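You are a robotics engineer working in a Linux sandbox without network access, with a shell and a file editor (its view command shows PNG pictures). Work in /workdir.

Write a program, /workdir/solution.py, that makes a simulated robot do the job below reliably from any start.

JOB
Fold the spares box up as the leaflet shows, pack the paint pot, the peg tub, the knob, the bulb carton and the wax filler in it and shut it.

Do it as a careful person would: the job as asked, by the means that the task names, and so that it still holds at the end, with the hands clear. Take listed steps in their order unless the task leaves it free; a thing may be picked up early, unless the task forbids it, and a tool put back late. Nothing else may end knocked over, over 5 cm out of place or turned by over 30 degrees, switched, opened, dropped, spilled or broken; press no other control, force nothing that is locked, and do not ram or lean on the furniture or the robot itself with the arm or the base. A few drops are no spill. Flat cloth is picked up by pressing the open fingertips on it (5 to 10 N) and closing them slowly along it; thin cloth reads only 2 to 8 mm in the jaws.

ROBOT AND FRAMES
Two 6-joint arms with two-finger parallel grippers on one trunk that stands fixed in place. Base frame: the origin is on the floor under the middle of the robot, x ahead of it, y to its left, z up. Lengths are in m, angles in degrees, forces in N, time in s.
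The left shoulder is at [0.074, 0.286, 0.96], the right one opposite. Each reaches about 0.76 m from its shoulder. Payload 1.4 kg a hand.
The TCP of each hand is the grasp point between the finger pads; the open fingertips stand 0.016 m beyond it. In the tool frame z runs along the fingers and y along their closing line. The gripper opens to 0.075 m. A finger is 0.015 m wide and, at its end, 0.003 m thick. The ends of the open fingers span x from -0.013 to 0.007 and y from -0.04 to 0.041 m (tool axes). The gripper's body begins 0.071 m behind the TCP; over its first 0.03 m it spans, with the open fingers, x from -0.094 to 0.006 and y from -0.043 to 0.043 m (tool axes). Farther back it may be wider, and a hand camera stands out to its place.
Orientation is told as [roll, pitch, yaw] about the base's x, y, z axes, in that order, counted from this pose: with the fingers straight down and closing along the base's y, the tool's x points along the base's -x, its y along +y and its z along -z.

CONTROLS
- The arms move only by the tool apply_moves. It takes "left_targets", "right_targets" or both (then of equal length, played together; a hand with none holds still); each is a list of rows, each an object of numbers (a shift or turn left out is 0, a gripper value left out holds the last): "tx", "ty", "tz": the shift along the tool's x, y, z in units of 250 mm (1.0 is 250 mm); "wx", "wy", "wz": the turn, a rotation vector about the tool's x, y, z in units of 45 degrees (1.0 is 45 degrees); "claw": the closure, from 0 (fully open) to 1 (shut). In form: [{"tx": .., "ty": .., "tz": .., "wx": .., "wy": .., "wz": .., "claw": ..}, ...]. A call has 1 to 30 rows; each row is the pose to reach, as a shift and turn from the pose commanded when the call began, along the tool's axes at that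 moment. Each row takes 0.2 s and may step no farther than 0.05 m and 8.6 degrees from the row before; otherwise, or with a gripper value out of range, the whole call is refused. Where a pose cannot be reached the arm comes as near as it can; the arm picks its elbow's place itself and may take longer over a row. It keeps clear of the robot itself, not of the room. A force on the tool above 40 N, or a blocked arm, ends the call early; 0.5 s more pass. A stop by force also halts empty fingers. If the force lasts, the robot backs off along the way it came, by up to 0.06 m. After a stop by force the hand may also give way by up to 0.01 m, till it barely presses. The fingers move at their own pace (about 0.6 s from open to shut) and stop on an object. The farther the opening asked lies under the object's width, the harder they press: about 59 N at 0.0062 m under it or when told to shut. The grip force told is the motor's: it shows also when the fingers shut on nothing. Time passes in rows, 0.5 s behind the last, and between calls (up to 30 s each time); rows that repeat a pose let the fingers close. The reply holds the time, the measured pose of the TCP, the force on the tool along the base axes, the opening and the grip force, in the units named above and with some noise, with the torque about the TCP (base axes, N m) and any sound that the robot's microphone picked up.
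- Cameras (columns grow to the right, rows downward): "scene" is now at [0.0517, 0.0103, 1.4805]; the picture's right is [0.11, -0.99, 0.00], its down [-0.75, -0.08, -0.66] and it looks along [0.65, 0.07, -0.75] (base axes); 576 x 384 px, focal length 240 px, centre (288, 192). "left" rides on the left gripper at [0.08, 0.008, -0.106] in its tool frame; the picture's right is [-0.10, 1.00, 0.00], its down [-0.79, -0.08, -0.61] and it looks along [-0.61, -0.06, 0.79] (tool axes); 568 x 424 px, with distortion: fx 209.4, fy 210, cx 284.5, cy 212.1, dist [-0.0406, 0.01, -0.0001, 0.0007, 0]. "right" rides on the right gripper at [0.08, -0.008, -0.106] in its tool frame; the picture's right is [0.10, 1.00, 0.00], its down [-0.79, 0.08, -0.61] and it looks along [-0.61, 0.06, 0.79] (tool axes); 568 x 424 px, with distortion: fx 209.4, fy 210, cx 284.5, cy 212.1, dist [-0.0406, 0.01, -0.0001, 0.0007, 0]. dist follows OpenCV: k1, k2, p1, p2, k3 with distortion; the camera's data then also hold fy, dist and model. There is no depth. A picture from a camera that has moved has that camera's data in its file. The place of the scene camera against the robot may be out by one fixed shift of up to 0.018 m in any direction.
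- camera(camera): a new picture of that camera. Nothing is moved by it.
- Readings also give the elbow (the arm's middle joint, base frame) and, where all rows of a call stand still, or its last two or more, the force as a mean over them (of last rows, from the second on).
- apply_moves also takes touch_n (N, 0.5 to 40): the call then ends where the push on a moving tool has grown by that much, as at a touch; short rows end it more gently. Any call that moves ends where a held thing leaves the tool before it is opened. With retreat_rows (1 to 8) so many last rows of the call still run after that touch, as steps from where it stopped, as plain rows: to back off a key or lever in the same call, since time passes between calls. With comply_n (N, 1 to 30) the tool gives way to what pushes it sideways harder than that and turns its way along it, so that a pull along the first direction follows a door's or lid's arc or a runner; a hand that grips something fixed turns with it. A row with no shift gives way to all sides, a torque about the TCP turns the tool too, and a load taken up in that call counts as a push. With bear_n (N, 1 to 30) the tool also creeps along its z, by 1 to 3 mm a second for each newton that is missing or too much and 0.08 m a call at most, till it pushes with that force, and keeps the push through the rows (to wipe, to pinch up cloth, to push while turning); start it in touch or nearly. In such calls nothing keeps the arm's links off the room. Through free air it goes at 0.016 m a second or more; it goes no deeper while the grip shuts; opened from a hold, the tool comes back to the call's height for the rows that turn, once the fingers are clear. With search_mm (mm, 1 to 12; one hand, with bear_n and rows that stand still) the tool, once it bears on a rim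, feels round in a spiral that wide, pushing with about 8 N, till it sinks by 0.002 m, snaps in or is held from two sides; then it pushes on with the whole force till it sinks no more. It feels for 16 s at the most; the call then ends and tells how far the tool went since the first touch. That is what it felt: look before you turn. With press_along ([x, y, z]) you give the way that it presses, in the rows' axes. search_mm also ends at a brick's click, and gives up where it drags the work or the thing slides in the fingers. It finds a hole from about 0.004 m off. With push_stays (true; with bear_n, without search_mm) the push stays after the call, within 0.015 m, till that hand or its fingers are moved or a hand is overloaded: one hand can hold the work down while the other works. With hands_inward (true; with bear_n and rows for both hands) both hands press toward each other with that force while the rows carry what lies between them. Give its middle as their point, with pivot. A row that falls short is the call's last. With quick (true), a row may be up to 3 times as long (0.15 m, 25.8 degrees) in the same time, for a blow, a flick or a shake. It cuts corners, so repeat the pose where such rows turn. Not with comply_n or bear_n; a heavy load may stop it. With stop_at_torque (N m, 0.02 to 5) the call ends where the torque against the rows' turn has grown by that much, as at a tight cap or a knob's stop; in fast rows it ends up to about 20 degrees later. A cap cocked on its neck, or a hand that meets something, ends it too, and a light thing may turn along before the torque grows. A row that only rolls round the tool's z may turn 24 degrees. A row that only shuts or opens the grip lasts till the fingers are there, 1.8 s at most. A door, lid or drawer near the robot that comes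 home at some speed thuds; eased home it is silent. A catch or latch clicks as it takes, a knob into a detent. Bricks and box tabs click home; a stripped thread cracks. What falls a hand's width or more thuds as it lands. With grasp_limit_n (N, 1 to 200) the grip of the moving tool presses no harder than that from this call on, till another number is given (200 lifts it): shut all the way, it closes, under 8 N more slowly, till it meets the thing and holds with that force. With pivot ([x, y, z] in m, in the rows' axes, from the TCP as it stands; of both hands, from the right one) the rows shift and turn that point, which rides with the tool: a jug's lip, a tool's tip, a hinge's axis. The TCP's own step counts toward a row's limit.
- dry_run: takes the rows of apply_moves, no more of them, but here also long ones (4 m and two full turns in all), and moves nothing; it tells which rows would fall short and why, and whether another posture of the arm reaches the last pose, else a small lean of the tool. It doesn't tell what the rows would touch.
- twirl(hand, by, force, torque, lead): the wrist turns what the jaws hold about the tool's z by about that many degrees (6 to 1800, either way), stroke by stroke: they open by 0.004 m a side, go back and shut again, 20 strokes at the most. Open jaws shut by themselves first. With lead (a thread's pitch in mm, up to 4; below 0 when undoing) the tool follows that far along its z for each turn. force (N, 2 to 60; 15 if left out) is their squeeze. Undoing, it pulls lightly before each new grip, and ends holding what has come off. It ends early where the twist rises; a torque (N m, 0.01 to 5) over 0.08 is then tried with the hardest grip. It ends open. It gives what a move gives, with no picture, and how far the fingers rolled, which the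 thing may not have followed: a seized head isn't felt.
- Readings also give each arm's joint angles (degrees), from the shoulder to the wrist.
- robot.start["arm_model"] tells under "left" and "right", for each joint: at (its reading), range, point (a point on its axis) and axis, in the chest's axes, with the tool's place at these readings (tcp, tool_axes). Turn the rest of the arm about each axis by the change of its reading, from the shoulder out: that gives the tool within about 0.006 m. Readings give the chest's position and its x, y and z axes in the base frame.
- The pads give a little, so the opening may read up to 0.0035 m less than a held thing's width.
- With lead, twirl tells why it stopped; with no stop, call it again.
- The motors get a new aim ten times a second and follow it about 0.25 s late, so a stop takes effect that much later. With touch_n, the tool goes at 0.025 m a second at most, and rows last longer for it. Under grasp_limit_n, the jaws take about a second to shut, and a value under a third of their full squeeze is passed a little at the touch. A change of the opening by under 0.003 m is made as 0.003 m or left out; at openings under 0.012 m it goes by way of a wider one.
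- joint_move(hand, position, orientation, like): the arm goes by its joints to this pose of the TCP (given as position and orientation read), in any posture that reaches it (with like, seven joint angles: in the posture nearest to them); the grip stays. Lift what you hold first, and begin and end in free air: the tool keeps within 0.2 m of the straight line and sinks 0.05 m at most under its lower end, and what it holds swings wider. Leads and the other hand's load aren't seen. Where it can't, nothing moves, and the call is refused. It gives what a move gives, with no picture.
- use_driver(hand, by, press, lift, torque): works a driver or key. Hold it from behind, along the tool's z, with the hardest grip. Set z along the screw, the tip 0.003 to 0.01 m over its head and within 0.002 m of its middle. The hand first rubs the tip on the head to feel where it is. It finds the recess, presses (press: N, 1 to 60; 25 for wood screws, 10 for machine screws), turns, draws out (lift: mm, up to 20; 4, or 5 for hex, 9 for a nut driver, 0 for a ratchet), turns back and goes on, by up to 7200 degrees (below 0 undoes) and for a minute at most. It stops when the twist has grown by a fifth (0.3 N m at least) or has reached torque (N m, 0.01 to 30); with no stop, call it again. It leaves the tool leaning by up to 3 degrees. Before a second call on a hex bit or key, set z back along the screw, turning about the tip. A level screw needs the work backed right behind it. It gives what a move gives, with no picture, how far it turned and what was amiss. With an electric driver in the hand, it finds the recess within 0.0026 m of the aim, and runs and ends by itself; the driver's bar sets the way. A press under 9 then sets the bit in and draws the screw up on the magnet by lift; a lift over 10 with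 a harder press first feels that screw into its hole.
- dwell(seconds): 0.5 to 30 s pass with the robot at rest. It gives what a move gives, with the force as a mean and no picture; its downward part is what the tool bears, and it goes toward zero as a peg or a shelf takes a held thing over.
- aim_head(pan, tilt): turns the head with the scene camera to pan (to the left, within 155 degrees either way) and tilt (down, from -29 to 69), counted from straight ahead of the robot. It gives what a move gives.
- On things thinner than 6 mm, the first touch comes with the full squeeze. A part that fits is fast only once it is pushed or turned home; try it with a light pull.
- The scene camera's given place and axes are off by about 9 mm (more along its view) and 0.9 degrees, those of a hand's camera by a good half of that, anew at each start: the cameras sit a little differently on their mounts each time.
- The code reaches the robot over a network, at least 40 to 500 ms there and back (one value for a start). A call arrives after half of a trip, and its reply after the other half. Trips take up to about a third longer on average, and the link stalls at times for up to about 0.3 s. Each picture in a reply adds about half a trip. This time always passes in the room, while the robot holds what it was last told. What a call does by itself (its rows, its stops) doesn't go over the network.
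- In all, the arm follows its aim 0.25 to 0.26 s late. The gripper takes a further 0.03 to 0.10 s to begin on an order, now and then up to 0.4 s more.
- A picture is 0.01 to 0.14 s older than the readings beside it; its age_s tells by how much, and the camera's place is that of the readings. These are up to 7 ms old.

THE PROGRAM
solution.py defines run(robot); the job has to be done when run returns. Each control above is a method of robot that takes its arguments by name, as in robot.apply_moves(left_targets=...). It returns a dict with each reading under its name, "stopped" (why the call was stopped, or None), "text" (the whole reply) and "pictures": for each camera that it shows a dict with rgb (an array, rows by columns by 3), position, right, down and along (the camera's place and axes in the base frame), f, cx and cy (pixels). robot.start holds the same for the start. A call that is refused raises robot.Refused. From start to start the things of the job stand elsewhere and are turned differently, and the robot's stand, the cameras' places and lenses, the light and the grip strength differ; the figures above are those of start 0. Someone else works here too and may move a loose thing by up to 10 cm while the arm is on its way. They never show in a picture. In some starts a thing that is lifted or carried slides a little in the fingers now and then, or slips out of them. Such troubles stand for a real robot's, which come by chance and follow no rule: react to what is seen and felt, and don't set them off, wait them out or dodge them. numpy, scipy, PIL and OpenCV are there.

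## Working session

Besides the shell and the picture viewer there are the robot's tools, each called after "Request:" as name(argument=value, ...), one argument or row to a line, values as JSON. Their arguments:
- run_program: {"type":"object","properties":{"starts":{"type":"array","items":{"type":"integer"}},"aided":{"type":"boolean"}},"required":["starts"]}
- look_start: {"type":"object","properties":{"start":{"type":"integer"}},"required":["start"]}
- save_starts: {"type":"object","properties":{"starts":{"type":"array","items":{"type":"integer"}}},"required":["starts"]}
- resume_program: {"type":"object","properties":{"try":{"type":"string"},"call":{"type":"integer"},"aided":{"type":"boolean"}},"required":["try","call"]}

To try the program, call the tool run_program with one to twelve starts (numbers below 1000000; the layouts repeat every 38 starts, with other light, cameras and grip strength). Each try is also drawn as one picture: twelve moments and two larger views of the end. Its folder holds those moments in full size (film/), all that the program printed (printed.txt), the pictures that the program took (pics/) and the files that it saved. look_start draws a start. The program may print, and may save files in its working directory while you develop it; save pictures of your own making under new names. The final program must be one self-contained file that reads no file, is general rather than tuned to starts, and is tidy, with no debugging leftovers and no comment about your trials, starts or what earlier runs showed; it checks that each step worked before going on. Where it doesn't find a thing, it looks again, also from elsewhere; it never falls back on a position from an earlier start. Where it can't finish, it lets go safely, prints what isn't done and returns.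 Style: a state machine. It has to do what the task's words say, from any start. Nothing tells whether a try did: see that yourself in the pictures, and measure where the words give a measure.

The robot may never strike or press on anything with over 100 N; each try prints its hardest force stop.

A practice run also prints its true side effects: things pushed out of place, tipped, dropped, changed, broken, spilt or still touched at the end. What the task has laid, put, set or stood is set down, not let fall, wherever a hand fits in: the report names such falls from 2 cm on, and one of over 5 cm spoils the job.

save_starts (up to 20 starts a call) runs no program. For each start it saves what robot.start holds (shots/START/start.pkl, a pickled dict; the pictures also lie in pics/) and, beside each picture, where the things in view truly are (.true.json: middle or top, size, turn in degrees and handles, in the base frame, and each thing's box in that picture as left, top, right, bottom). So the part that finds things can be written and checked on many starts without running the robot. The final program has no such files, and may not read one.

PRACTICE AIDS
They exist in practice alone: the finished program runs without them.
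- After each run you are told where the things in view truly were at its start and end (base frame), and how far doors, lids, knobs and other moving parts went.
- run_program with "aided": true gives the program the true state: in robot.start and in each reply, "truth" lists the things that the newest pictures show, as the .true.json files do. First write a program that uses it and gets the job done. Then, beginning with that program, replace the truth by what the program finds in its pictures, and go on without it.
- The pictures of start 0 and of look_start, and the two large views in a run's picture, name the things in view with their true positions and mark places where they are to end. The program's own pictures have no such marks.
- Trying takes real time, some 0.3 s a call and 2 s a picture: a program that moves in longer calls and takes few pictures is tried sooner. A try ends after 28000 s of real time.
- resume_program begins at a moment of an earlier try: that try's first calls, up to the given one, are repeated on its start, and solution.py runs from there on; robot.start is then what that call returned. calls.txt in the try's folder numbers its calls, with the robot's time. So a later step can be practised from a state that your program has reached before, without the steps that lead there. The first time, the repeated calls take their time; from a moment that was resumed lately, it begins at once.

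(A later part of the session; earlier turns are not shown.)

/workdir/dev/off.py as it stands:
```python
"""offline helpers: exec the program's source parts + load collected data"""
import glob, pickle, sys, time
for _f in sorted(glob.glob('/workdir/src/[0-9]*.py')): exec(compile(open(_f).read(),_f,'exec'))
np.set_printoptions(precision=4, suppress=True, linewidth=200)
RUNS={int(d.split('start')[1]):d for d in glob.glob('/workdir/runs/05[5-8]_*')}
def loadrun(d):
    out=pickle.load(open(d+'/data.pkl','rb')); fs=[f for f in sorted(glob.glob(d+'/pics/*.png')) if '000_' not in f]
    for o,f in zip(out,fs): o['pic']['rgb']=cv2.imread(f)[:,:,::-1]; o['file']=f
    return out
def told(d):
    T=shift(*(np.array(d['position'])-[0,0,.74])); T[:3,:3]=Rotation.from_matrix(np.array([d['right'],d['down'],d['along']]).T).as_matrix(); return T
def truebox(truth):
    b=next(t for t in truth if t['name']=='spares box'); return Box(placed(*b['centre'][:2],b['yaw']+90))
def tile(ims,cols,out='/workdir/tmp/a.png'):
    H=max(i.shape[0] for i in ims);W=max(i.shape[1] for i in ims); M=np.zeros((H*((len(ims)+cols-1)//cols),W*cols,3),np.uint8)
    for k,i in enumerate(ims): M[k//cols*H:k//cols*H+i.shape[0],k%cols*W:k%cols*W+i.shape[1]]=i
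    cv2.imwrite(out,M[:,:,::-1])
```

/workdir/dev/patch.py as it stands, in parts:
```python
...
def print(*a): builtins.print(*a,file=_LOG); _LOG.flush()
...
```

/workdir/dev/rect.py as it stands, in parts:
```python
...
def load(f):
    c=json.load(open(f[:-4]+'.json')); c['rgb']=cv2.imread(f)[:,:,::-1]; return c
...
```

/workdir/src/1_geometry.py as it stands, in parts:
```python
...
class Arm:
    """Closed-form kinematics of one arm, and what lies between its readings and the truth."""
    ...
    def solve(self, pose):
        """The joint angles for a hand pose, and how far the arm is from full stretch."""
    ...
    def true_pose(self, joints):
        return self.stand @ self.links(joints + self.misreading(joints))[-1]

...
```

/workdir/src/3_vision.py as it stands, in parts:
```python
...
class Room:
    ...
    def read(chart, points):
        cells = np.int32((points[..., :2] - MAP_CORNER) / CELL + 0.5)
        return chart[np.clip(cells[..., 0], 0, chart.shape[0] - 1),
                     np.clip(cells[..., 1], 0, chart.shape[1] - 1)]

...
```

Request:
run_program(
  starts=[50,68,74,40,41,43,45,53,61,62,64,71],
  aided=true,
)

```text
start 50: the program ran to its end; ended at 2206 s after 1089 calls; force stops 0; side effects: none; picture: runs/089_start50/film.png
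truly, at the start (base frame, m): spares box middle [0.418, 0.29, 0.741], turned -112.0 degrees; paint pot middle [0.639, -0.123, 0.77], turned -132.0 degrees; spares box inside top [0.42, 0.29, 0.743], turned -112.0 degrees; peg tub middle [0.567, -0.171, 0.765], turned -132.0 degrees; knob middle [0.575, -0.065, 0.766], turned -132.0 degrees; bulb carton middle [0.498, -0.106, 0.768], turned -124.0 degrees; wax filler middle [0.484, -0.011, 0.762], turned -137.0 degrees; spares box right side middle [0.369, 0.17, 0.741], turned to 0.0 degrees (shut 90.0, open 0.0); spares box right front ear middle [0.274, 0.208, 0.741], turned to -0.0 degrees (shut 90.0, open 0.0); spares box right back ear middle [0.462, 0.133, 0.741], turned to 0.0 degrees (shut 90.0, open 0.0); spares box front wall middle [0.325, 0.328, 0.741], turned to -0.0 degrees (shut 90.0, open 0.0); spares box wall top middle [0.3, 0.338, 0.741], turned to -0.0 degrees (shut 90.0, open 0.0); spares box back wall middle [0.511, 0.253, 0.741], turned to -0.0 degrees (shut 90.0, open 0.0); spares box inner wall middle [0.276, 0.348, 0.741], turned to 0.0 degrees (shut 90.0, open 0.0); spares box right lid wing middle [0.557, 0.105, 0.741], turned to 0.0 degrees (shut 90.0, open 0.0); spares box lid middle [0.599, 0.217, 0.741], turned to 0.0 degrees (shut 90.0, open 0.0)
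truly, at the end (base frame, m): spares box inside top [0.46, 0.161, 0.743], turned -58.0 degrees; spares box left side middle [0.401, 0.25, 0.765], turned to 89.5 degrees (shut 90.0, open 0.0); spares box left lid wing middle [0.406, 0.249, 0.767], turned to 87.7 degrees (shut 90.0, open 0.0); spares box lid middle [0.463, 0.163, 0.785], turned to 93.4 degrees (shut 90.0, open 0.0); spares box wall top middle [0.396, 0.121, 0.789], turned to 78.2 degrees (shut 90.0, open 0.0)
truly, parts that move: spares box right side turns from 90 (shut) to 0 (open) degrees: 0 at the start, -0.1 to 135 on the way, 89.6 at the end; spares box right front ear turns from 90 (shut) to 0 (open) degrees: -0 at the start, -1 to 139.1 on the way, 89.6 at the end; spares box right back ear turns from 90 (shut) to 0 (open) degrees: 0 at the start, -3.2 to 137.5 on the way, 90 at the end; spares box front wall turns from 90 (shut) to 0 (open) degrees: -0 at the start, -0 to 90.8 on the way, 89.5 at the end; spares box wall top turns from 90 (shut) to 0 (open) degrees: -0 at the start, -1.1 to 98.3 on the way, 78.2 at the end; spares box back wall turns from 90 (shut) to 0 (open) degrees: -0 at the start, -0.4 to 90.5 on the way, 89.1 at the end; spares box inner wall turns from 90 (shut) to 0 (open) degrees: 0 at the start, -0.7 to 110.1 on the way, 100.7 at the end; spares box right lid wing turns from 90 (shut) to 0 (open) degrees: 0 at the start, 0 to 146.4 on the way, 87.8 at the end

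start 68: the program ran to its end; ended at 2130 s after 839 calls; force stops 1, the hardest at 40 N; side effects: none; picture: runs/089_start68/film.png
truly, at the start (base frame, m): spares box middle [0.341, 0.218, 0.741], turned -82.0 degrees; paint pot middle [0.474, -0.064, 0.77], turned 106.0 degrees; spares box inside top [0.343, 0.218, 0.743], turned -82.0 degrees; peg tub middle [0.472, 0.023, 0.765], turned 106.0 degrees; knob middle [0.558, -0.04, 0.766], turned 106.0 degrees; bulb carton middle [0.564, 0.047, 0.768], turned 114.0 degrees; wax filler middle [0.651, 0.008, 0.762], turned 101.0 degrees; spares box front wall middle [0.242, 0.204, 0.741], turned to -0.0 degrees (shut 90.0, open 0.0); spares box right side middle [0.359, 0.089, 0.741], turned to 0.0 degrees (shut 90.0, open 0.0); spares box right front ear middle [0.257, 0.075, 0.741], turned to -0.0 degrees (shut 90.0, open 0.0); spares box wall top middle [0.215, 0.2, 0.741], turned to -0.0 degrees (shut 90.0, open 0.0); spares box inner wall middle [0.189, 0.196, 0.741], turned to 0.0 degrees (shut 90.0, open 0.0); spares box back wall middle [0.44, 0.231, 0.741], turned to -0.0 degrees (shut 90.0, open 0.0); spares box right back ear middle [0.457, 0.103, 0.741], turned to 0.0 degrees (shut 90.0, open 0.0); spares box left side middle [0.323, 0.346, 0.741], turned to 0.0 degrees (shut 90.0, open 0.0); spares box left front ear middle [0.222, 0.332, 0.741], turned to -0.0 degrees (shut 90.0, open 0.0)
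truly, at the end (base frame, m): spares box middle [0.486, 0.25, 0.742], turned -82.0 degrees; paint pot middle [0.474, -0.065, 0.77], turned 105.0 degrees; spares box inside top [0.487, 0.251, 0.743], turned -82.0 degrees; peg tub middle [0.473, 0.022, 0.765], turned 105.0 degrees; knob middle [0.558, -0.042, 0.766], turned 105.0 degrees; bulb carton middle [0.566, 0.045, 0.768], turned 113.0 degrees; wax filler middle [0.652, 0.004, 0.762], turned 100.0 degrees; box leaflet middle [0.217, 0.64, 0.873], turned -57.0 degrees; spares box left front ear middle [0.368, 0.346, 0.765], turned to -1.4 degrees (shut 90.0, open 0.0); spares box left side middle [0.47, 0.36, 0.765], turned to 79.8 degrees (shut 90.0, open 0.0); spares box inner wall middle [0.334, 0.228, 0.743], turned to -0.3 degrees (shut 90.0, open 0.0); spares box wall top middle [0.36, 0.232, 0.742], turned to -0.2 degrees (shut 90.0, open 0.0); spares box front wall middle [0.386, 0.236, 0.742], turned to 1.0 degrees (shut 90.0, open 0.0); spares box left back ear middle [0.568, 0.375, 0.764], turned to -1.4 degrees (shut 90.0, open 0.0)
truly, parts that move: spares box front wall turns from 90 (shut) to 0 (open) degrees: -0 at the start, -0 to 1.6 on the way, 1 at the end; spares box right side turns from 90 (shut) to 0 (open) degrees: 0 at the start, -0.1 to 47.8 on the way, 8.9 at the end; spares box right front ear turns from 90 (shut) to 0 (open) degrees: -0 at the start, -0.1 to 0.3 on the way, 0.3 at the end; spares box wall top turns from 90 (shut) to 0 (open) degrees: -0 at the start, -1 to -0 on the way, -0.2 at the end; spares box inner wall turns from 90 (shut) to 0 (open) degrees: 0 at the start, -0.9 to 0 on the way, -0.3 at the end; spares box back wall turns from 90 (shut) to 0 (open) degrees: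 -0 at the start, -0.2 to 14.7 on the way, -0 at the end; spares box right back ear turns from 90 (shut) to 0 (open) degrees: 0 at the start, 0 to 0.2 on the way, 0.2 at the end; spares box left side turns from 90 (shut) to 0 (open) degrees: 0 at the start, -0.6 to 135.4 on the way, 79.8 at the end

start 74: the program ran to its end; ended at 2479 s after 1038 calls; force stops 0; side effects: none; picture: runs/089_start74/film.png
truly, at the start (base frame, m): spares box middle [0.373, 0.126, 0.741], turned -41.0 degrees; paint pot middle [0.653, -0.179, 0.77], turned 165.0 degrees; spares box inside top [0.374, 0.127, 0.743], turned -41.0 degrees; peg tub middle [0.578, -0.136, 0.765], turned 165.0 degrees; knob middle [0.676, -0.095, 0.766], turned 165.0 degrees; bulb carton middle [0.604, -0.045, 0.768], turned 173.0 degrees; wax filler middle [0.683, 0.01, 0.762], turned 160.0 degrees; spares box right front ear middle [0.405, -0.037, 0.741], turned to -0.0 degrees (shut 90.0, open 0.0); spares box front wall middle [0.308, 0.05, 0.741], turned to -0.0 degrees (shut 90.0, open 0.0); spares box left side middle [0.275, 0.211, 0.741], turned to 0.0 degrees (shut 90.0, open 0.0); spares box wall top middle [0.29, 0.03, 0.741], turned to -0.0 degrees (shut 90.0, open 0.0); spares box left front ear middle [0.208, 0.133, 0.741], turned to -0.0 degrees (shut 90.0, open 0.0); spares box inner wall middle [0.273, 0.01, 0.741], turned to 0.0 degrees (shut 90.0, open 0.0); spares box back wall middle [0.439, 0.202, 0.741], turned to -0.0 degrees (shut 90.0, open 0.0); spares box left back ear middle [0.34, 0.286, 0.741], turned to 0.0 degrees (shut 90.0, open 0.0); spares box right side middle [0.472, 0.041, 0.741], turned to 0.0 degrees (shut 90.0, open 0.0)
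truly, at the end (base frame, m): box leaflet middle [0.368, 0.65, 0.873], turned -37.0 degrees
truly, parts that move: spares box right front ear turns from 90 (shut) to 0 (open) degrees: -0 at the start, -1.2 to 139.4 on the way, 89.9 at the end; spares box front wall turns from 90 (shut) to 0 (open) degrees: -0 at the start, -0 to 91.1 on the way, 89.5 at the end; spares box left side turns from 90 (shut) to 0 (open) degrees: 0 at the start, -0.1 to 135 on the way, 89.6 at the end; spares box wall top turns from 90 (shut) to 0 (open) degrees: -0 at the start, -2.9 to 97.8 on the way, 79.8 at the end; spares box left front ear turns from 90 (shut) to 0 (open) degrees: -0 at the start, -1.1 to 139 on the way, 89.6 at the end; spares box inner wall turns from 90 (shut) to 0 (open) degrees: 0 at the start, -2.4 to 108.5 on the way, 99.2 at the end; spares box back wall turns from 90 (shut) to 0 (open) degrees: -0 at the start, -0.6 to 90.6 on the way, 87.3 at the end; spares box left back ear turns from 90 (shut) to 0 (open) degrees: 0 at the start, -1.5 to 137.3 on the way, 85.4 at the end

start 40: the program ran to its end; ended at 1666 s after 843 calls; force stops 0; side effects: none; picture: runs/089_start40/film.png
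truly, at the start (base frame, m): spares box middle [0.39, 0.115, 0.741], turned -103.0 degrees; paint pot middle [0.747, -0.27, 0.77], turned -131.0 degrees; spares box inside top [0.392, 0.115, 0.743], turned -103.0 degrees; peg tub middle [0.675, -0.319, 0.765], turned -131.0 degrees; knob middle [0.681, -0.213, 0.766], turned -131.0 degrees; bulb carton middle [0.605, -0.255, 0.768], turned -123.0 degrees; wax filler middle [0.591, -0.161, 0.762], turned -136.0 degrees; spares box wall top middle [0.266, 0.145, 0.741], turned to -0.0 degrees (shut 90.0, open 0.0); spares box front wall middle [0.292, 0.138, 0.741], turned to -0.0 degrees (shut 90.0, open 0.0); spares box inner wall middle [0.241, 0.151, 0.741], turned to -0.0 degrees (shut 90.0, open 0.0); spares box right front ear middle [0.26, 0.012, 0.741], turned to -0.0 degrees (shut 90.0, open 0.0); spares box right side middle [0.36, -0.012, 0.741], turned to 0.0 degrees (shut 90.0, open 0.0); spares box right back ear middle [0.457, -0.034, 0.741], turned to 0.0 degrees (shut 90.0, open 0.0); spares box left front ear middle [0.321, 0.265, 0.741], turned to -0.0 degrees (shut 90.0, open 0.0); spares box left side middle [0.42, 0.242, 0.741], turned to 0.0 degrees (shut 90.0, open 0.0); spares box back wall middle [0.488, 0.092, 0.741], turned to -0.0 degrees (shut 90.0, open 0.0)
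truly, at the end (base frame, m): 
truly, parts that move: spares box wall top turns from 90 (shut) to 0 (open) degrees: -0 at the start, -0 to 97.6 on the way, 80.4 at the end; spares box front wall turns from 90 (shut) to 0 (open) degrees: -0 at the start, -0 to 90.9 on the way, 89.5 at the end; spares box inner wall turns from 90 (shut) to 0 (open) degrees: -0 at the start, -0 to 109.4 on the way, 98.6 at the end; spares box right front ear turns from 90 (shut) to 0 (open) degrees: -0 at the start, -1.3 to 138.8 on the way, 89.6 at the end; spares box right side turns from 90 (shut) to 0 (open) degrees: 0 at the start, 0 to 135.2 on the way, 89.6 at the end; spares box right back ear turns from 90 (shut) to 0 (open) degrees: 0 at the start, -3.7 to 138.2 on the way, 90 at the end; spares box left front ear turns from 90 (shut) to 0 (open) degrees: -0 at the start, -2 to 137.6 on the way, 89.6 at the end; spares box left side turns from 90 (shut) to 0 (open) degrees: 0 at the start, 0 to 135.8 on the way, 89.5 at the end

start 41: the program ran to its end; ended at 1705 s after 863 calls; force stops 0; side effects: none; picture: runs/089_start41/film.png
truly, at the start (base frame, m): spares box middle [0.397, 0.215, 0.741], turned -80.0 degrees; paint pot middle [0.462, -0.095, 0.77], turned 35.0 degrees; spares box inside top [0.398, 0.215, 0.743], turned -80.0 degrees; peg tub middle [0.544, -0.064, 0.765], turned 35.0 degrees; knob middle [0.512, -0.166, 0.766], turned 35.0 degrees; bulb carton middle [0.597, -0.143, 0.768], turned 43.0 degrees; wax filler middle [0.588, -0.238, 0.762], turned 30.0 degrees; spares box front wall middle [0.298, 0.197, 0.741], turned to -0.0 degrees (shut 90.0, open 0.0); spares box wall top middle [0.271, 0.192, 0.741],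 turned to -0.0 degrees (shut 90.0, open 0.0); spares box right front ear middle [0.319, 0.069, 0.741], turned to -0.0 degrees (shut 90.0, open 0.0); spares box right side middle [0.42, 0.087, 0.741], turned to 0.0 degrees (shut 90.0, open 0.0); spares box inner wall middle [0.246, 0.187, 0.741], turned to -0.0 degrees (shut 90.0, open 0.0); spares box back wall middle [0.495, 0.233, 0.741], turned to -0.0 degrees (shut 90.0, open 0.0); spares box right back ear middle [0.518, 0.105, 0.741], turned to 0.0 degrees (shut 90.0, open 0.0); spares box left front ear middle [0.272, 0.324, 0.741], turned to -0.0 degrees (shut 90.0, open 0.0); spares box left side middle [0.373, 0.343, 0.741], turned to 0.0 degrees (shut 90.0, open 0.0)
truly, at the end (base frame, m): spares box middle [0.422, 0.072, 0.741], turned -51.0 degrees; paint pot middle [0.462, -0.095, 0.77], turned 35.0 degrees; spares box inside top [0.423, 0.073, 0.743], turned -51.0 degrees; peg tub middle [0.544, -0.064, 0.765], turned 35.0 degrees; knob middle [0.513, -0.166, 0.766], turned 35.0 degrees; bulb carton middle [0.597, -0.143, 0.768], turned 43.0 degrees; wax filler middle [0.588, -0.239, 0.762], turned 30.0 degrees; spares box left side middle [0.352, 0.157, 0.765], turned to 80.4 degrees (shut 90.0, open 0.0); spares box left back ear middle [0.428, 0.186, 0.769], turned to 80.5 degrees (shut 90.0, open 0.0); spares box left lid wing middle [0.5, 0.29, 0.746], turned to 4.4 degrees (shut 90.0, open 0.0)
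truly, parts that move: spares box front wall turns from 90 (shut) to 0 (open) degrees: -0 at the start, -0 to 91.3 on the way, 24.7 at the end; spares box wall top turns from 90 (shut) to 0 (open) degrees: -0 at the start, -10.1 to 97.5 on the way, 22.2 at the end; spares box right front ear turns from 90 (shut) to 0 (open) degrees: -0 at the start, -1.5 to 138 on the way, 81.3 at the end; spares box right side turns from 90 (shut) to 0 (open) degrees: 0 at the start, -0.4 to 135.4 on the way, 70.8 at the end; spares box inner wall turns from 90 (shut) to 0 (open) degrees: -0 at the start, -0.1 to 119.8 on the way, 69.3 at the end; spares box back wall turns from 90 (shut) to 0 (open) degrees: -0 at the start, -0.1 to 17.9 on the way, 2.2 at the end; spares box right back ear turns from 90 (shut) to 0 (open) degrees: 0 at the start, -3.3 to 138.9 on the way, 80.7 at the end; spares box left front ear turns from 90 (shut) to 0 (open) degrees: -0 at the start, -2.2 to 137.9 on the way, 81.3 at the end

start 43: the program ran to its end; ended at 2344 s after 1131 calls; force stops 0; side effects: none; picture: runs/089_start43/film.png
truly, at the start (base frame, m): spares box middle [0.411, 0.16, 0.741], turned -59.0 degrees; paint pot middle [0.542, -0.094, 0.77], turned 60.0 degrees; spares box inside top [0.412, 0.161, 0.743], turned -59.0 degrees; peg tub middle [0.603, -0.033, 0.765], turned 60.0 degrees; knob middle [0.617, -0.138, 0.766], turned 60.0 degrees; bulb carton middle [0.684, -0.082, 0.768], turned 68.0 degrees; wax filler middle [0.716, -0.172, 0.762], turned 55.0 degrees; spares box front wall middle [0.325, 0.108, 0.741], turned to -0.0 degrees (shut 90.0, open 0.0); spares box wall top middle [0.302, 0.094, 0.741], turned to -0.0 degrees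 (shut 90.0, open 0.0); spares box inner wall middle [0.28, 0.08, 0.741], turned to 0.0 degrees (shut 90.0, open 0.0); spares box left front ear middle [0.256, 0.218, 0.741], turned to -0.0 degrees (shut 90.0, open 0.0); spares box right front ear middle [0.391, -0.004, 0.741], turned to -0.0 degrees (shut 90.0, open 0.0); spares box left side middle [0.343, 0.271, 0.741], turned to 0.0 degrees (shut 90.0, open 0.0); spares box right side middle [0.478, 0.049, 0.741], turned to 0.0 degrees (shut 90.0, open 0.0); spares box back wall middle [0.496, 0.212, 0.741], turned to -0.0 degrees (shut 90.0, open 0.0); spares box left back ear middle [0.428, 0.323, 0.741], turned to 0.0 degrees (shut 90.0, open 0.0)
truly, at the end (base frame, m): spares box inside top [0.432, 0.046, 0.743], turned -37.0 degrees; box leaflet middle [0.35, 0.608, 0.873], turned -56.0 degrees; spares box left back ear middle [0.411, 0.151, 0.765], turned to 89.6 degrees (shut 90.0, open 0.0)
truly, parts that move: spares box front wall turns from 90 (shut) to 0 (open) degrees: -0 at the start, -0 to 91 on the way, 89.5 at the end; spares box wall top turns from 90 (shut) to 0 (open) degrees: -0 at the start, -7.9 to 94.1 on the way, 79 at the end; spares box inner wall turns from 90 (shut) to 0 (open) degrees: 0 at the start, -5.8 to 109.4 on the way, 100 at the end; spares box left front ear turns from 90 (shut) to 0 (open) degrees: -0 at the start, -2 to 139.2 on the way, 89.6 at the end; spares box right front ear turns from 90 (shut) to 0 (open) degrees: -0 at the start, -1.3 to 139.4 on the way, 89.8 at the end; spares box left side turns from 90 (shut) to 0 (open) degrees: 0 at the start, 0 to 135.8 on the way, 89.7 at the end; spares box right side turns from 90 (shut) to 0 (open) degrees: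 0 at the start, 0 to 135 on the way, 89.7 at the end; spares box back wall turns from 90 (shut) to 0 (open) degrees: -0 at the start, -0.7 to 90.5 on the way, 87.5 at the end

start 45: the program ran to its end; ended at 1827 s after 930 calls; force stops 1, the hardest at 40 N; side effects: none; picture: runs/089_start45/film.png
truly, at the start (base frame, m): spares box middle [0.364, 0.002, 0.741], turned -85.0 degrees; paint pot middle [0.453, -0.379, 0.77], turned -139.0 degrees; spares box inside top [0.366, 0.002, 0.743], turned -85.0 degrees; peg tub middle [0.376, -0.417, 0.765], turned -139.0 degrees; knob middle [0.396, -0.313, 0.766], turned -139.0 degrees; bulb carton middle [0.315, -0.344, 0.768], turned -131.0 degrees; wax filler middle [0.314, -0.248, 0.762], turned -144.0 degrees; spares box front wall middle [0.264, -0.008, 0.741], turned to -0.0 degrees (shut 90.0, open 0.0); spares box wall top middle [0.238, -0.01, 0.741], turned to -0.0 degrees (shut 90.0, open 0.0); spares box inner wall middle [0.211, -0.013, 0.741], turned to 0.0 degrees (shut 90.0, open 0.0); spares board middle [0.361, -0.337, 0.746], turned -139.0 degrees; spares box right front ear middle [0.275, -0.137, 0.741], turned to -0.0 degrees (shut 90.0, open 0.0); spares box right side middle [0.377, -0.128, 0.741], turned to 0.0 degrees (shut 90.0, open 0.0); spares box left front ear middle [0.25, 0.122, 0.741], turned to -0.0 degrees (shut 90.0, open 0.0); spares box left side middle [0.352, 0.132, 0.741], turned to 0.0 degrees (shut 90.0, open 0.0); spares box back wall middle [0.464, 0.011, 0.741], turned to -0.0 degrees (shut 90.0, open 0.0)
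truly, at the end (base frame, m): bulb carton middle [0.487, -0.054, 0.759], turned 150.0 degrees; spares board middle [0.361, -0.337, 0.746], turned -139.0 degrees; box leaflet middle [0.583, 0.347, 0.873], turned -90.0 degrees; spares box right lid wing middle [0.422, -0.201, 0.779], turned to 87.4 degrees (shut 90.0, open 0.0); spares box right side middle [0.417, -0.203, 0.765], turned to 89.1 degrees (shut 90.0, open 0.0)
truly, parts that move: spares box front wall turns from 90 (shut) to 0 (open) degrees: -0 at the start, -0 to 90.9 on the way, 89.5 at the end; spares box wall top turns from 90 (shut) to 0 (open) degrees: -0 at the start, -0 to 98.3 on the way, 79.3 at the end; spares box inner wall turns from 90 (shut) to 0 (open) degrees: 0 at the start, 0 to 107.9 on the way, 99.7 at the end; spares box right front ear turns from 90 (shut) to 0 (open) degrees: -0 at the start, -1.6 to 138.8 on the way, 89.6 at the end; spares box right side turns from 90 (shut) to 0 (open) degrees: 0 at the start, 0 to 135.5 on the way, 89.1 at the end; spares box left front ear turns from 90 (shut) to 0 (open) degrees: -0 at the start, -1.3 to 120.9 on the way, 89.6 at the end; spares box left side turns from 90 (shut) to 0 (open) degrees: 0 at the start, 0 to 135.2 on the way, 89 at the end; spares box back wall turns from 90 (shut) to 0 (open) degrees: -0 at the start, -0.5 to 90.5 on the way, 86.7 at the end

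start 53: the program ran to its end; ended at 1929 s after 878 calls; force stops 0; side effects: none; picture: runs/089_start53/film.png
truly, at the start (base frame, m): spares box middle [0.397, 0.159, 0.741], turned -35.0 degrees; paint pot middle [0.473, -0.267, 0.77], turned 53.0 degrees; peg tub middle [0.541, -0.213, 0.765], turned 53.0 degrees; knob middle [0.543, -0.319, 0.766], turned 53.0 degrees; bulb carton middle [0.616, -0.271, 0.768], turned 61.0 degrees; wax filler middle [0.637, -0.365, 0.762], turned 48.0 degrees; spares box inner wall middle [0.31, 0.032, 0.741], turned to -0.0 degrees (shut 90.0, open 0.0); spares box wall top middle [0.325, 0.054, 0.741], turned to -0.0 degrees (shut 90.0, open 0.0); spares box front wall middle [0.34, 0.076, 0.741], turned to -0.0 degrees (shut 90.0, open 0.0); spares box left front ear middle [0.231, 0.148, 0.741], turned to -0.0 degrees (shut 90.0, open 0.0); spares box right front ear middle [0.446, 0.001, 0.741], turned to -0.0 degrees (shut 90.0, open 0.0); spares box left side middle [0.289, 0.233, 0.741], turned to 0.0 degrees (shut 90.0, open 0.0); spares box right side middle [0.504, 0.085, 0.741], turned to 0.0 degrees (shut 90.0, open 0.0); spares box back wall middle [0.453, 0.241, 0.741], turned to -0.0 degrees (shut 90.0, open 0.0); spares box left back ear middle [0.346, 0.315, 0.741], turned to 0.0 degrees (shut 90.0, open 0.0); spares box right back ear middle [0.56, 0.167, 0.741], turned to 0.0 degrees (shut 90.0, open 0.0)
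truly, at the end (base frame, m): 
truly, parts that move: spares box inner wall turns from 90 (shut) to 0 (open) degrees: -0 at the start, -0 to 110.6 on the way, 101.5 at the end; spares box wall top turns from 90 (shut) to 0 (open) degrees: -0 at the start, -0 to 92.8 on the way, 77.4 at the end; spares box front wall turns from 90 (shut) to 0 (open) degrees: -0 at the start, -0 to 91 on the way, 89.5 at the end; spares box left front ear turns from 90 (shut) to 0 (open) degrees: -0 at the start, -1.2 to 138.6 on the way, 89.6 at the end; spares box right front ear turns from 90 (shut) to 0 (open) degrees: -0 at the start, -1.7 to 138 on the way, 89.6 at the end; spares box left side turns from 90 (shut) to 0 (open) degrees: 0 at the start, -0.1 to 135.1 on the way, 89.6 at the end; spares box right side turns from 90 (shut) to 0 (open) degrees: 0 at the start, -0.1 to 135.6 on the way, 89.6 at the end; spares box back wall turns from 90 (shut) to 0 (open) degrees: -0 at the start, -0.2 to 90.5 on the way, 87.4 at the end

start 61: the program ran to its end; ended at 2354 s after 1319 calls; force stops 0; side effects: none; picture: runs/089_start61/film.png
truly, at the start (base frame, m): spares box middle [0.314, -0.001, 0.741], turned -88.0 degrees; paint pot middle [0.395, -0.221, 0.77], turned 13.0 degrees; spares box inside top [0.315, -0.001, 0.743], turned -88.0 degrees; peg tub middle [0.482, -0.224, 0.765], turned 13.0 degrees; knob middle [0.414, -0.306, 0.766], turned 13.0 degrees; bulb carton middle [0.501, -0.317, 0.768], turned 21.0 degrees; wax filler middle [0.457, -0.402, 0.762], turned 8.0 degrees; spares box front wall middle [0.213, -0.004, 0.741], turned to -0.0 degrees (shut 90.0, open 0.0); spares box wall top middle [0.187, -0.005, 0.741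], turned to -0.0 degrees (shut 90.0, open 0.0); spares box inner wall middle [0.16, -0.006, 0.741], turned to -0.0 degrees (shut 90.0, open 0.0); spares box left side middle [0.31, 0.129, 0.741], turned to 0.0 degrees (shut 90.0, open 0.0); spares box right side middle [0.318, -0.131, 0.741], turned to 0.0 degrees (shut 90.0, open 0.0); spares box back wall middle [0.414, 0.002, 0.741], turned to -0.0 degrees (shut 90.0, open 0.0); spares box left front ear middle [0.207, 0.126, 0.741], turned to -0.0 degrees (shut 90.0, open 0.0); spares box right front ear middle [0.215, -0.134, 0.741], turned to -0.0 degrees (shut 90.0, open 0.0); spares box left back ear middle [0.409, 0.132, 0.741], turned to 0.0 degrees (shut 90.0, open 0.0)
truly, at the end (base frame, m): spares board middle [0.456, -0.301, 0.746], turned 13.0 degrees
truly, parts that move: spares box front wall turns from 90 (shut) to 0 (open) degrees: -0 at the start, -0 to 90.8 on the way, 89.5 at the end; spares box wall top turns from 90 (shut) to 0 (open) degrees: -0 at the start, -0 to 97.7 on the way, 78.6 at the end; spares box inner wall turns from 90 (shut) to 0 (open) degrees: -0 at the start, -0 to 109.2 on the way, 100.4 at the end; spares box left side turns from 90 (shut) to 0 (open) degrees: 0 at the start, -0.1 to 135.5 on the way, 89.6 at the end; spares box right side turns from 90 (shut) to 0 (open) degrees: 0 at the start, 0 to 135.4 on the way, 89.6 at the end; spares box back wall turns from 90 (shut) to 0 (open) degrees: -0 at the start, -0.4 to 90.5 on the way, 87.3 at the end; spares box left front ear turns from 90 (shut) to 0 (open) degrees: -0 at the start, -1.5 to 138.4 on the way, 89.6 at the end; spares box right front ear turns from 90 (shut) to 0 (open) degrees: -0 at the start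, -1.4 to 138.4 on the way, 89.6 at the end

start 62: the program ran to its end; ended at 1734 s after 891 calls; force stops 0; side effects: none; picture: runs/089_start62/film.png
truly, at the start (base frame, m): spares box middle [0.47, 0.116, 0.741], turned -73.0 degrees; paint pot middle [0.521, -0.294, 0.77], turned 138.0 degrees; spares box inside top [0.472, 0.117, 0.743], turned -73.0 degrees; peg tub middle [0.474, -0.222, 0.765], turned 138.0 degrees; knob middle [0.58, -0.23, 0.766], turned 138.0 degrees; bulb carton middle [0.539, -0.152, 0.768], turned 146.0 degrees; wax filler middle [0.634, -0.14, 0.762], turned 133.0 degrees; spares box inner wall middle [0.323, 0.071, 0.741], turned to 0.0 degrees (shut 90.0, open 0.0); spares box wall top middle [0.349, 0.079, 0.741], turned to -0.0 degrees (shut 90.0, open 0.0); spares box front wall middle [0.374, 0.087, 0.741], turned to -0.0 degrees (shut 90.0, open 0.0); spares box left front ear middle [0.334, 0.211, 0.741], turned to -0.0 degrees (shut 90.0, open 0.0); spares box right front ear middle [0.41, -0.038, 0.741], turned to -0.0 degrees (shut 90.0, open 0.0); spares board middle [0.552, -0.198, 0.746], turned 138.0 degrees; spares box left side middle [0.432, 0.241, 0.741], turned to 0.0 degrees (shut 90.0, open 0.0); spares box right side middle [0.508, -0.009, 0.741], turned to 0.0 degrees (shut 90.0, open 0.0); spares box back wall middle [0.566, 0.145, 0.741], turned to -0.0 degrees (shut 90.0, open 0.0)
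truly, at the end (base frame, m): 
truly, parts that move: spares box inner wall turns from 90 (shut) to 0 (open) degrees: 0 at the start, 0 to 108.5 on the way, 97.5 at the end; spares box wall top turns from 90 (shut) to 0 (open) degrees: -0 at the start, -0 to 97.6 on the way, 81.6 at the end; spares box front wall turns from 90 (shut) to 0 (open) degrees: -0 at the start, -0 to 90.9 on the way, 89.4 at the end; spares box left front ear turns from 90 (shut) to 0 (open) degrees: -0 at the start, -1.6 to 138.4 on the way, 89.6 at the end; spares box right front ear turns from 90 (shut) to 0 (open) degrees: -0 at the start, -1.7 to 138.6 on the way, 89.6 at the end; spares box left side turns from 90 (shut) to 0 (open) degrees: 0 at the start, 0 to 135.6 on the way, 89.6 at the end; spares box right side turns from 90 (shut) to 0 (open) degrees: 0 at the start, 0 to 135.5 on the way, 89.6 at the end; spares box back wall turns from 90 (shut) to 0 (open) degrees: -0 at the start, -0 to 90.5 on the way, 87.3 at the end

start 64: the program ran to its end; ended at 2243 s after 1034 calls; force stops 3, the hardest at 49 N; side effects: none; picture: runs/089_start64/film.png
truly, at the start (base frame, m): spares box middle [0.403, 0.176, 0.741], turned -61.0 degrees; paint pot middle [0.534, -0.106, 0.77], turned 70.0 degrees; spares box inside top [0.405, 0.176, 0.743], turned -61.0 degrees; peg tub middle [0.584, -0.035, 0.765], turned 70.0 degrees; knob middle [0.616, -0.136, 0.766], turned 70.0 degrees; bulb carton middle [0.672, -0.069, 0.768], turned 78.0 degrees; wax filler middle [0.719, -0.153, 0.762], turned 65.0 degrees; spares box front wall middle [0.316, 0.126, 0.741], turned to -0.0 degrees (shut 90.0, open 0.0); spares box wall top middle [0.292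, 0.113, 0.741], turned to -0.0 degrees (shut 90.0, open 0.0); spares box inner wall middle [0.269, 0.1, 0.741], turned to 0.0 degrees (shut 90.0, open 0.0); spares box left front ear middle [0.25, 0.239, 0.741], turned to -0.0 degrees (shut 90.0, open 0.0); spares box left side middle [0.34, 0.289, 0.741], turned to 0.0 degrees (shut 90.0, open 0.0); spares box right front ear middle [0.378, 0.012, 0.741], turned to -0.0 degrees (shut 90.0, open 0.0); spares box right side middle [0.467, 0.062, 0.741], turned to 0.0 degrees (shut 90.0, open 0.0); spares box back wall middle [0.491, 0.225, 0.741], turned to -0.0 degrees (shut 90.0, open 0.0); spares box left back ear middle [0.427, 0.338, 0.741], turned to 0.0 degrees (shut 90.0, open 0.0)
truly, at the end (base frame, m): spares box middle [0.5, 0.131, 0.741], turned -72.0 degrees; box leaflet middle [0.304, 0.616, 0.873], turned -44.0 degrees; spares box left lid wing middle [0.471, 0.23, 0.777], turned to 87.5 degrees (shut 90.0, open 0.0); spares box left side middle [0.467, 0.233, 0.765], turned to 89.2 degrees (shut 90.0, open 0.0)
truly, parts that move: spares box front wall turns from 90 (shut) to 0 (open) degrees: -0 at the start, -0 to 90.9 on the way, 89.5 at the end; spares box wall top turns from 90 (shut) to 0 (open) degrees: -0 at the start, -0 to 97.4 on the way, 78.6 at the end; spares box inner wall turns from 90 (shut) to 0 (open) degrees: 0 at the start, 0 to 109.1 on the way, 100.3 at the end; spares box left front ear turns from 90 (shut) to 0 (open) degrees: -0 at the start, -2.3 to 139.5 on the way, 89.6 at the end; spares box left side turns from 90 (shut) to 0 (open) degrees: 0 at the start, 0 to 136.1 on the way, 89.2 at the end; spares box right front ear turns from 90 (shut) to 0 (open) degrees: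 -0 at the start, -1.5 to 138.6 on the way, 89.6 at the end; spares box right side turns from 90 (shut) to 0 (open) degrees: 0 at the start, 0 to 135.3 on the way, 88.7 at the end; spares box back wall turns from 90 (shut) to 0 (open) degrees: -0 at the start, -0.7 to 90.5 on the way, 86.9 at the end

start 71: the program ran to its end; ended at 1464 s after 554 calls; force stops 0; side effects: none; picture: runs/089_start71/film.png
truly, at the start (base frame, m): spares box middle [0.365, 0.234, 0.741], turned -66.0 degrees; paint pot middle [0.462, -0.062, 0.77], turned 73.0 degrees; spares box inside top [0.367, 0.235, 0.743], turned -66.0 degrees; peg tub middle [0.507, 0.013, 0.765], turned 73.0 degrees; knob middle [0.545, -0.086, 0.766], turned 73.0 degrees; bulb carton middle [0.598, -0.016, 0.768], turned 81.0 degrees; wax filler middle [0.65, -0.097, 0.762], turned 68.0 degrees; spares box front wall middle [0.274, 0.193, 0.741], turned to -0.0 degrees (shut 90.0, open 0.0); spares box wall top middle [0.25, 0.181, 0.741], turned to -0.0 degrees (shut 90.0, open 0.0); spares box inner wall middle [0.226, 0.17, 0.741], turned to 0.0 degrees (shut 90.0, open 0.0); spares box left side middle [0.312, 0.353, 0.741], turned to 0.0 degrees (shut 90.0, open 0.0); spares box left front ear middle [0.218, 0.31, 0.741], turned to -0.0 degrees (shut 90.0, open 0.0); spares box back wall middle [0.457, 0.276, 0.741], turned to -0.0 degrees (shut 90.0, open 0.0); spares box right side middle [0.419, 0.116, 0.741], turned to 0.0 degrees (shut 90.0, open 0.0); spares box right front ear middle [0.326, 0.073, 0.741], turned to -0.0 degrees (shut 90.0, open 0.0); spares box left back ear middle [0.402, 0.394, 0.741], turned to 0.0 degrees (shut 90.0, open 0.0)
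truly, at the end (base frame, m): spares box middle [0.465, 0.245, 0.742], turned -92.0 degrees; paint pot middle [0.462, -0.062, 0.77], turned 73.0 degrees; spares box inside top [0.467, 0.245, 0.743], turned -92.0 degrees; peg tub middle [0.507, 0.012, 0.765], turned 73.0 degrees; knob middle [0.545, -0.087, 0.766], turned 74.0 degrees; bulb carton middle [0.598, -0.016, 0.768], turned 82.0 degrees; wax filler middle [0.65, -0.097, 0.762], turned 69.0 degrees; box leaflet middle [0.227, 0.658, 0.873], turned -41.0 degrees; spares box left front ear middle [0.366, 0.357, 0.765], turned to 2.0 degrees (shut 90.0, open 0.0); spares box left side middle [0.468, 0.355, 0.765], turned to 79.9 degrees (shut 90.0, open 0.0); spares box inner wall middle [0.312, 0.249, 0.742], turned to 0.8 degrees (shut 90.0, open 0.0); spares box wall top middle [0.338, 0.248, 0.742], turned to 0.2 degrees (shut 90.0, open 0.0); spares box front wall middle [0.365, 0.247, 0.742], turned to 0.3 degrees (shut 90.0, open 0.0); spares box left back ear middle [0.568, 0.353, 0.764], turned to -1.4 degrees (shut 90.0, open 0.0)
truly, parts that move: spares box front wall turns from 90 (shut) to 0 (open) degrees: -0 at the start, -0.3 to 1.6 on the way, 0.3 at the end; spares box wall top turns from 90 (shut) to 0 (open) degrees: -0 at the start, -1.2 to 0.2 on the way, 0.2 at the end; spares box inner wall turns from 90 (shut) to 0 (open) degrees: 0 at the start, -1.2 to 0.8 on the way, 0.8 at the end; spares box left side turns from 90 (shut) to 0 (open) degrees: 0 at the start, -0.4 to 135.5 on the way, 79.9 at the end; spares box left front ear turns from 90 (shut) to 0 (open) degrees: -0 at the start, -1 to 16.8 on the way, 2 at the end; spares box back wall turns from 90 (shut) to 0 (open)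 degrees: -0 at the start, -0.1 to 3.1 on the way, -0 at the end; spares box right side turns from 90 (shut) to 0 (open) degrees: 0 at the start, -0.1 to 11.1 on the way, 0.8 at the end; spares box right front ear turns from 90 (shut) to 0 (open) degrees: -0 at the start, -0 to 1 on the way, 0.9 at the end
```

```bash
cd /workdir; dev/sm 089 | cut -c1-700
```

```text
40: LS RS RS LFE RFE LBE RBE FW IW TK LW RW LW+ RW+ BW P P P P P [left arm was stopped: out of reach] LID Done: the box is folded, packed and shut. END #843 t=1666 cpu=86
41: LS [right hand has slipped off card] LS [right hand has slipped off card] LS RS RS LFE LBE RFE RBE FW IW [jaws read 0 mm where they should hold card] IW [a move was stopped: stopped in row 2 (right hand): held t] RFE [jaws read 13 mm where they should hold card] IW [jaws read 0 mm where they should hold card] IW [a move was stopped: out of reach] IW [tabs did not click home] IW [jaws read 0 mm where they should hold card] IW [jaws read 0 mm where they should hold card] give_up Not done: inner wall, lid flap, left lid wing, right lid wing, back wall, packing, shutting END #863 t=1705 cpu=139
43: RS LS LS LS LFE LBE RFE RBE FW IW [jaws read 0 mm where they should hold card] RFE [jaws read 16 mm where they should hold card] IW TK LW [a move was stopped: stopped in row 1 (left hand): held th] LW RW LW+ RW+ BW P P P P P P P LID [box is not where it was] LID PR Done: the box is folded, packed and shut. END #1131 t=2344 cpu=161
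45: RS LS LS LS LFE RFE RBE LBE FW IW [a move was stopped: out of reach] IW RW TK LW LW+ RW+ BW [left arm was stopped: stopped in row 13 (left hand): ] BW P [right arm was stopped: stopped in row 6 (right hand): the] P P [jaws missed knob] P P P LID Done: the box is folded, packed and shut. END #930 t=1827 cpu=117
50: RS [left hand has slipped off card] RS [left hand has slipped off card] RS LS LS LS RFE LFE LBE RBE FW IW LW TK RW LW+ RW+ BW P P P P P LID Done: the box is folded, packed and shut. END #1089 t=2206 cpu=207
53: LS RS RS LFE LBE RFE RBE FW IW LW RW TK LW+ RW+ BW P P P P P LID Done: the box is folded, packed and shut. END #878 t=1928 cpu=95
61: LS RS RS LBE LFE RFE RBE FW IW TK LW RW RW+ LW+ BW P P P [jaws missed wax filler] P P P LID Done: the box is folded, packed and shut. END #1319 t=2354 cpu=235
62: LS RS RS LFE LBE RFE RBE FW IW TK LW RW RW+ BW P P [a move was stopped: stopped in row 6 (right hand): held t] P P P P P P LID Done: the box is folded, packed and shut. END #891 t=1734 cpu=93
64: RS LS LS [a move was stopped: stopped in row 6 (left hand): force o] LS [a move was stopped: stopped in row 6 (left hand): force o] LS LFE LBE RFE RBE FW IW TK LW [box is not where it was] RW LW+ RW+ BW P P P P P P P P P LID Done: the box is folded, packed and shut. END #1034 t=2242 cpu=142
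68: RS [a move was stopped: stopped in row 7 (right hand): force ] RS [left hand has slipped off card] RS [left hand has slipped off card] RS [left hand has slipped off card] RS [left hand has slipped off card] RS [left hand has slipped off card] LS RS give_up Not done: right side, left front ear, left back ear, right front ear, right back ear, front wall, inner wall,  END #839 t=2130 cpu=439
71: RS [left hand has slipped off card] RS [left hand has slipped off card] RS [left hand has slipped off card] RS [left hand has slipped off card] RS [left hand has slipped off card] RS [left hand has slipped off card] RS [left hand has slipped off card] LS RS give_up Not done: right side, left front ear, left back ear, right front ear, right back ear, front wall, inner wall,  END #554 t=1463 cpu=298
74: LS RS RS LBE LFE RFE RBE FW FW IW LW TK RW LW+ RW+ BW P P P P P RW+ BW LID Done: the box is folded, packed and shut. END #1038 t=2478 cpu=134
```

```bash
cd /workdir; for s in 41 50 68 71; do grep -A2 -E "^== (left|right) side #" runs/089_start$s/log.txt | grep -E "^== (left|right) side|Setback" | cut -c1-75 | tr '\n' ' ' | sed 's/Setback: the [a-z]* hand has slipped off the card./SLIP/g; s/== /\n/g' | head -9; echo; done; cat > tmp/a2.py <<'EOF'
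import sys,pickle,glob
exec(open('dev/off.py').read())
for run,lo,hi in [(a.split(':')[0],*map(int,a.split(':')[1].split('-'))) for a in sys.argv[1:]]:
    d=glob.glob('runs/'+run)[0]; M=pickle.load(open(d+'/moves.pkl','rb')); L=pickle.load(open(d+'/looks.pkl','rb'))
    f=max(f for f in glob.glob(d+'/state_*.pkl') if int(f[-7:-4] if f[-8]=='_' else f[-8:-4])<=lo); import zlib
    S=pickle.loads(zlib.decompress(open(f,'rb').read())); arms={s:Arm(s) for s in (1,-1)}
    for s in arms: arms[s].__dict__.update(S['arms'][s])
    print(run)
    for n,side,cmd,rd,F,T in M:
        if lo<=n<=hi:
            l=[l for l in L if l['pics'][0]['call']<=n][-1]; B=inv(l['after'][0]); a=arms[side]; P=B@a.true_pose(a.solve(rd)[0]); C=B@a.true_pose(a.solve(cmd)[0])
            print(' ',n,'LR'[side<0],'at',np.int32(np.round(P[:3,3]*1e3)),'aim',np.int32(np.round((C-P)[:3,3]*1e3)),'slope %.0f pitch %.0f'%(np.degrees(np.arcsin(P[2,1])),np.degrees(np.arcsin(P[0,2]))),'F',np.int32(B[:3,:3]@F))
EOF
```

```text
left side #85 t=165 (0.433 0.207 19.6) 20 0 40 -0.045 SLIP 
left side #110 t=225 (0.432 0.205 19.3) 30 0 40 -0.045 SLIP 
left side #135 t=285 (0.433 0.204 19.1) 20 0.04 40 -0.045 
right side #181 t=395 (0.442 0.209 19.3) 20 0 30 0 
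right side #222 t=490 (0.402 0.217 39.0) 38 -0.04 15 0 

right side #121 t=240 (0.332 0.234 35.3) 38 0 0 0.035 SLIP 
right side #183 t=373 (0.337 0.229 35.2) 38 0 15 0.035 SLIP 
right side #245 t=504 (0.353 0.225 38.2) 30 -0.04 15 0.035 
left side #307 t=649 (0.365 0.170 31.9) -5 0 40 -0.045 
left side #332 t=706 (0.367 0.165 32.3) -5 0 40 0 
left side #373 t=801 (0.384 0.188 7.6) 20 0 15 0 

right side #494 t=1121 (0.344 0.226 25.6) 38 -0.04 15 0.035 Setback: a move was stopped: stopped in row 7 (right hand): the force on th 
right side #520 t=1205 (0.346 0.225 25.4) 38 -0.04 0 0 SLIP 
right side #545 t=1294 (0.345 0.227 25.3) 38 -0.04 0 0.035 SLIP 
right side #644 t=1547 (0.340 0.228 28.9) 38 -0.04 15 0.035 SLIP 
right side #670 t=1638 (0.340 0.230 28.8) 38 -0.04 15 0.035 SLIP 
right side #695 t=1720 (0.342 0.226 29.1) 38 0 15 0.035 SLIP 
left side #784 t=1950 (0.483 0.246 7.7) 20 0.04 30 -0.045 
right side #812 t=2042 (0.483 0.247 7.2) 30 0 15 0 

right side #200 t=466 (0.339 0.234 38.3) 38 0 15 0.035 SLIP 
right side #225 t=550 (0.342 0.236 37.1) 38 0 0 0 SLIP 
right side #289 t=727 (0.340 0.232 38.7) 38 0 15 0.035 SLIP 
right side #351 t=895 (0.346 0.229 38.7) 30 -0.04 15 0.035 SLIP 
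right side #376 t=979 (0.349 0.228 37.2) 38 0 30 0.035 SLIP 
right side #403 t=1066 (0.353 0.229 36.0) 38 0 0 0 SLIP 
right side #429 t=1154 (0.353 0.225 35.9) 38 0 40 0.035 SLIP 
left side #524 t=1379 (0.464 0.244 -0.7) 20 0.04 30 -0.045 
```

```bash
cd /workdir; python3 tmp/a2.py 089_start71:205-214 089_start71:230-239 089_start68:525-534 089_start41:90-98 089_start41:141-151 089_start50:126-135
```

```text
089_start71
  205 R at [   1 -120   15] aim [-1  1 -2] slope 20 pitch 20 F [5 1 0]
  206 R at [ -11 -122   -1] aim [-72 -27 -83] slope 19 pitch 18 F [-3  0 19]
  207 L at [ 45 130  17] aim [-1  0 -1] slope -6 pitch 16 F [0 0 1]
  208 L at [ 41 132   4] aim [-2  0 -3] slope -5 pitch 15 F [0 0 5]
  209 L at [ 39 122   3] aim [  4 -17   1] slope -4 pitch 16 F [0 3 4]
  210 L at [ 39 119   3] aim [  8 -28   4] slope -5 pitch 15 F [-1  4  6]
  211 L at [ 39 116   4] aim [ 12 -39   8] slope -6 pitch 15 F [0 6 5]
  212 L at [ 45 108  54] aim [ 15 -45  15] slope -3 pitch 21 F [-1  7  0]
  213 L at [ 51 -25 186] aim [-1  1  1] slope -0 pitch 34 F [0 0 0]
  214 L at [ 52 -24 186] aim [-1 -1  0] slope -0 pitch 34 F [ 0 -1  0]
089_start71
  231 R at [  -1 -119   14] aim [ 0  0 -2] slope 20 pitch 20 F [-6  0  1]
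  232 R at [  -9 -123   -1] aim [-74 -28 -83] slope 19 pitch 18 F [ 0  0 20]
  233 L at [ 11 129  18] aim [-1  1 -2] slope -6 pitch 2 F [0 0 2]
  234 L at [ 11 132   5] aim [-2  1 -2] slope -6 pitch 2 F [0 0 0]
  235 L at [ 11 117   3] aim [  2 -11   1] slope -6 pitch 2 F [-1  4  2]
  236 L at [ 11 117   3] aim [  6 -22   4] slope -7 pitch 2 F [0 5 0]
  237 L at [ 12 116   3] aim [ 10 -34   7] slope -7 pitch 2 F [-1  8  0]
  238 L at [ 11 109  54] aim [ 14 -41  11] slope -3 pitch 6 F [-1 10  0]
  239 L at [ 21 -25 190] aim [-2 -1 -1] slope 1 pitch 22 F [0 0 0]
089_start68
  525 R at [  -2 -123   12] aim [2 4 1] slope 19 pitch 20 F [-2  0  0]
  526 R at [  -9 -127   -1] aim [-62 -35 -77] slope 18 pitch 18 F [-3 -1 20]
  527 L at [ 12 128  17] aim [-3  2 -1] slope -6 pitch 2 F [0 0 0]
  528 L at [ 11 130   3] aim [-3  2 -1] slope -6 pitch 2 F [-2 -1  1]
  529 L at [  9 116   3] aim [ 0 -9  0] slope -6 pitch 2 F [-1  3  2]
  530 L at [  9 115   3] aim [  1 -20   2] slope -6 pitch 1 F [-2  5  3]
  531 L at [  9 114   3] aim [  2 -31   5] slope -7 pitch 1 F [0 7 1]
  532 L at [  9 108  52] aim [  9 -36  10] slope -3 pitch 6 F [2 7 0]
  533 L at [ 18 -22 190] aim [-1  0 -1] slope 2 pitch 21 F [1 0 1]
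  534 L at [ 19 -22 190] aim [-1  0 -1] slope 2 pitch 21 F [ 0  2 -1]
089_start41
  90 L at [ -3 118  14] aim [ 3  0 -1] slope -20 pitch 15 F [-1  0  0]
  91 L at [ -7 125   3] aim [-31  19 -33] slope -18 pitch 14 F [-2  3 23]
  92 R at [ -37 -129   19] aim [-1 -1 -4] slope 5 pitch 40 F [0 0 0]
  93 R at [ -42 -132    5] aim [ -5  -2 -13] slope 4 pitch 39 F [-2  0  5]
  94 R at [ -43 -122    4] aim [ -6  22 -10] slope 3 pitch 39 F [-1 -3  6]
  95 R at [ -43 -113    5] aim [-8 35 -8] slope 4 pitch 39 F [-1 -4  6]
  96 R at [ -44 -111    5] aim [-10  54  -5] slope 4 pitch 39 F [-3 -8  5]
  97 R at [ -43 -107   45] aim [ 5 64 25] slope 1 pitch 43 F [ 1 -7 -1]
  98 R at [-51  15 165] aim [ 6 10  1] slope -4 pitch 53 F [-3 -5  0]
089_start41
  141 L at [ -7 124   3] aim [-31  20 -33] slope -19 pitch 14 F [-3  2 23]
  142 R at [ -35 -127   17] aim [-3 -3 -2] slope 5 pitch 40 F [-2  0  1]
  143 R at [ -41 -131    5] aim [ -6  -3 -13] slope 4 pitch 39 F [-2  0  3]
  144 R at [ -42 -124    5] aim [ -6  24 -10] slope 3 pitch 39 F [ 0 -2  5]
  145 R at [ -43 -112    6] aim [-8 34 -9] slope 4 pitch 39 F [-1 -3  5]
  146 R at [ -44 -110    5] aim [-10  53  -4] slope 5 pitch 39 F [-2 -8  5]
  147 R at [ -42 -107   46] aim [ 4 63 24] slope 1 pitch 43 F [-1 -7 -1]
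  148 R at [-40 -28 190] aim [ -4  52 -24] slope -11 pitch 52 F [ -4 -10   4]
  150 R at [ -43 -111   12] aim [ 8 40 13] slope 4 pitch 40 F [-2 -6  0]
  151 R at [ -39 -131   58] aim [1 1 5] slope 4 pitch 40 F [1 0 0]
089_start50
  126 R at [  -1 -119   14] aim [ 1  0 -2] slope 20 pitch 20 F [-6 -1  1]
  127 R at [ -10 -123   -2] aim [-65 -28 -80] slope 19 pitch 18 F [-3  0 19]
  128 L at [ 46 130  17] aim [-1  0 -1] slope -6 pitch 2 F [0 0 0]
  129 L at [ 46 131   3] aim [-1  2 -1] slope -6 pitch 1 F [0 0 0]
  130 L at [ 45 117   2] aim [  3 -10   2] slope -6 pitch 1 F [0 3 1]
  131 L at [ 45 116   2] aim [  5 -22   4] slope -7 pitch 2 F [-1  5  2]
  132 L at [ 45 115   2] aim [  8 -33   7] slope -7 pitch 2 F [2 9 4]
  133 L at [ 46 108  52] aim [ 10 -39  12] slope -3 pitch 6 F [3 7 0]
  134 L at [ 55 -26 188] aim [-1  0  1] slope 1 pitch 21 F [0 0 0]
  135 L at [ 56 -26 188] aim [-1  0  0] slope 1 pitch 22 F [0 0 0]
```

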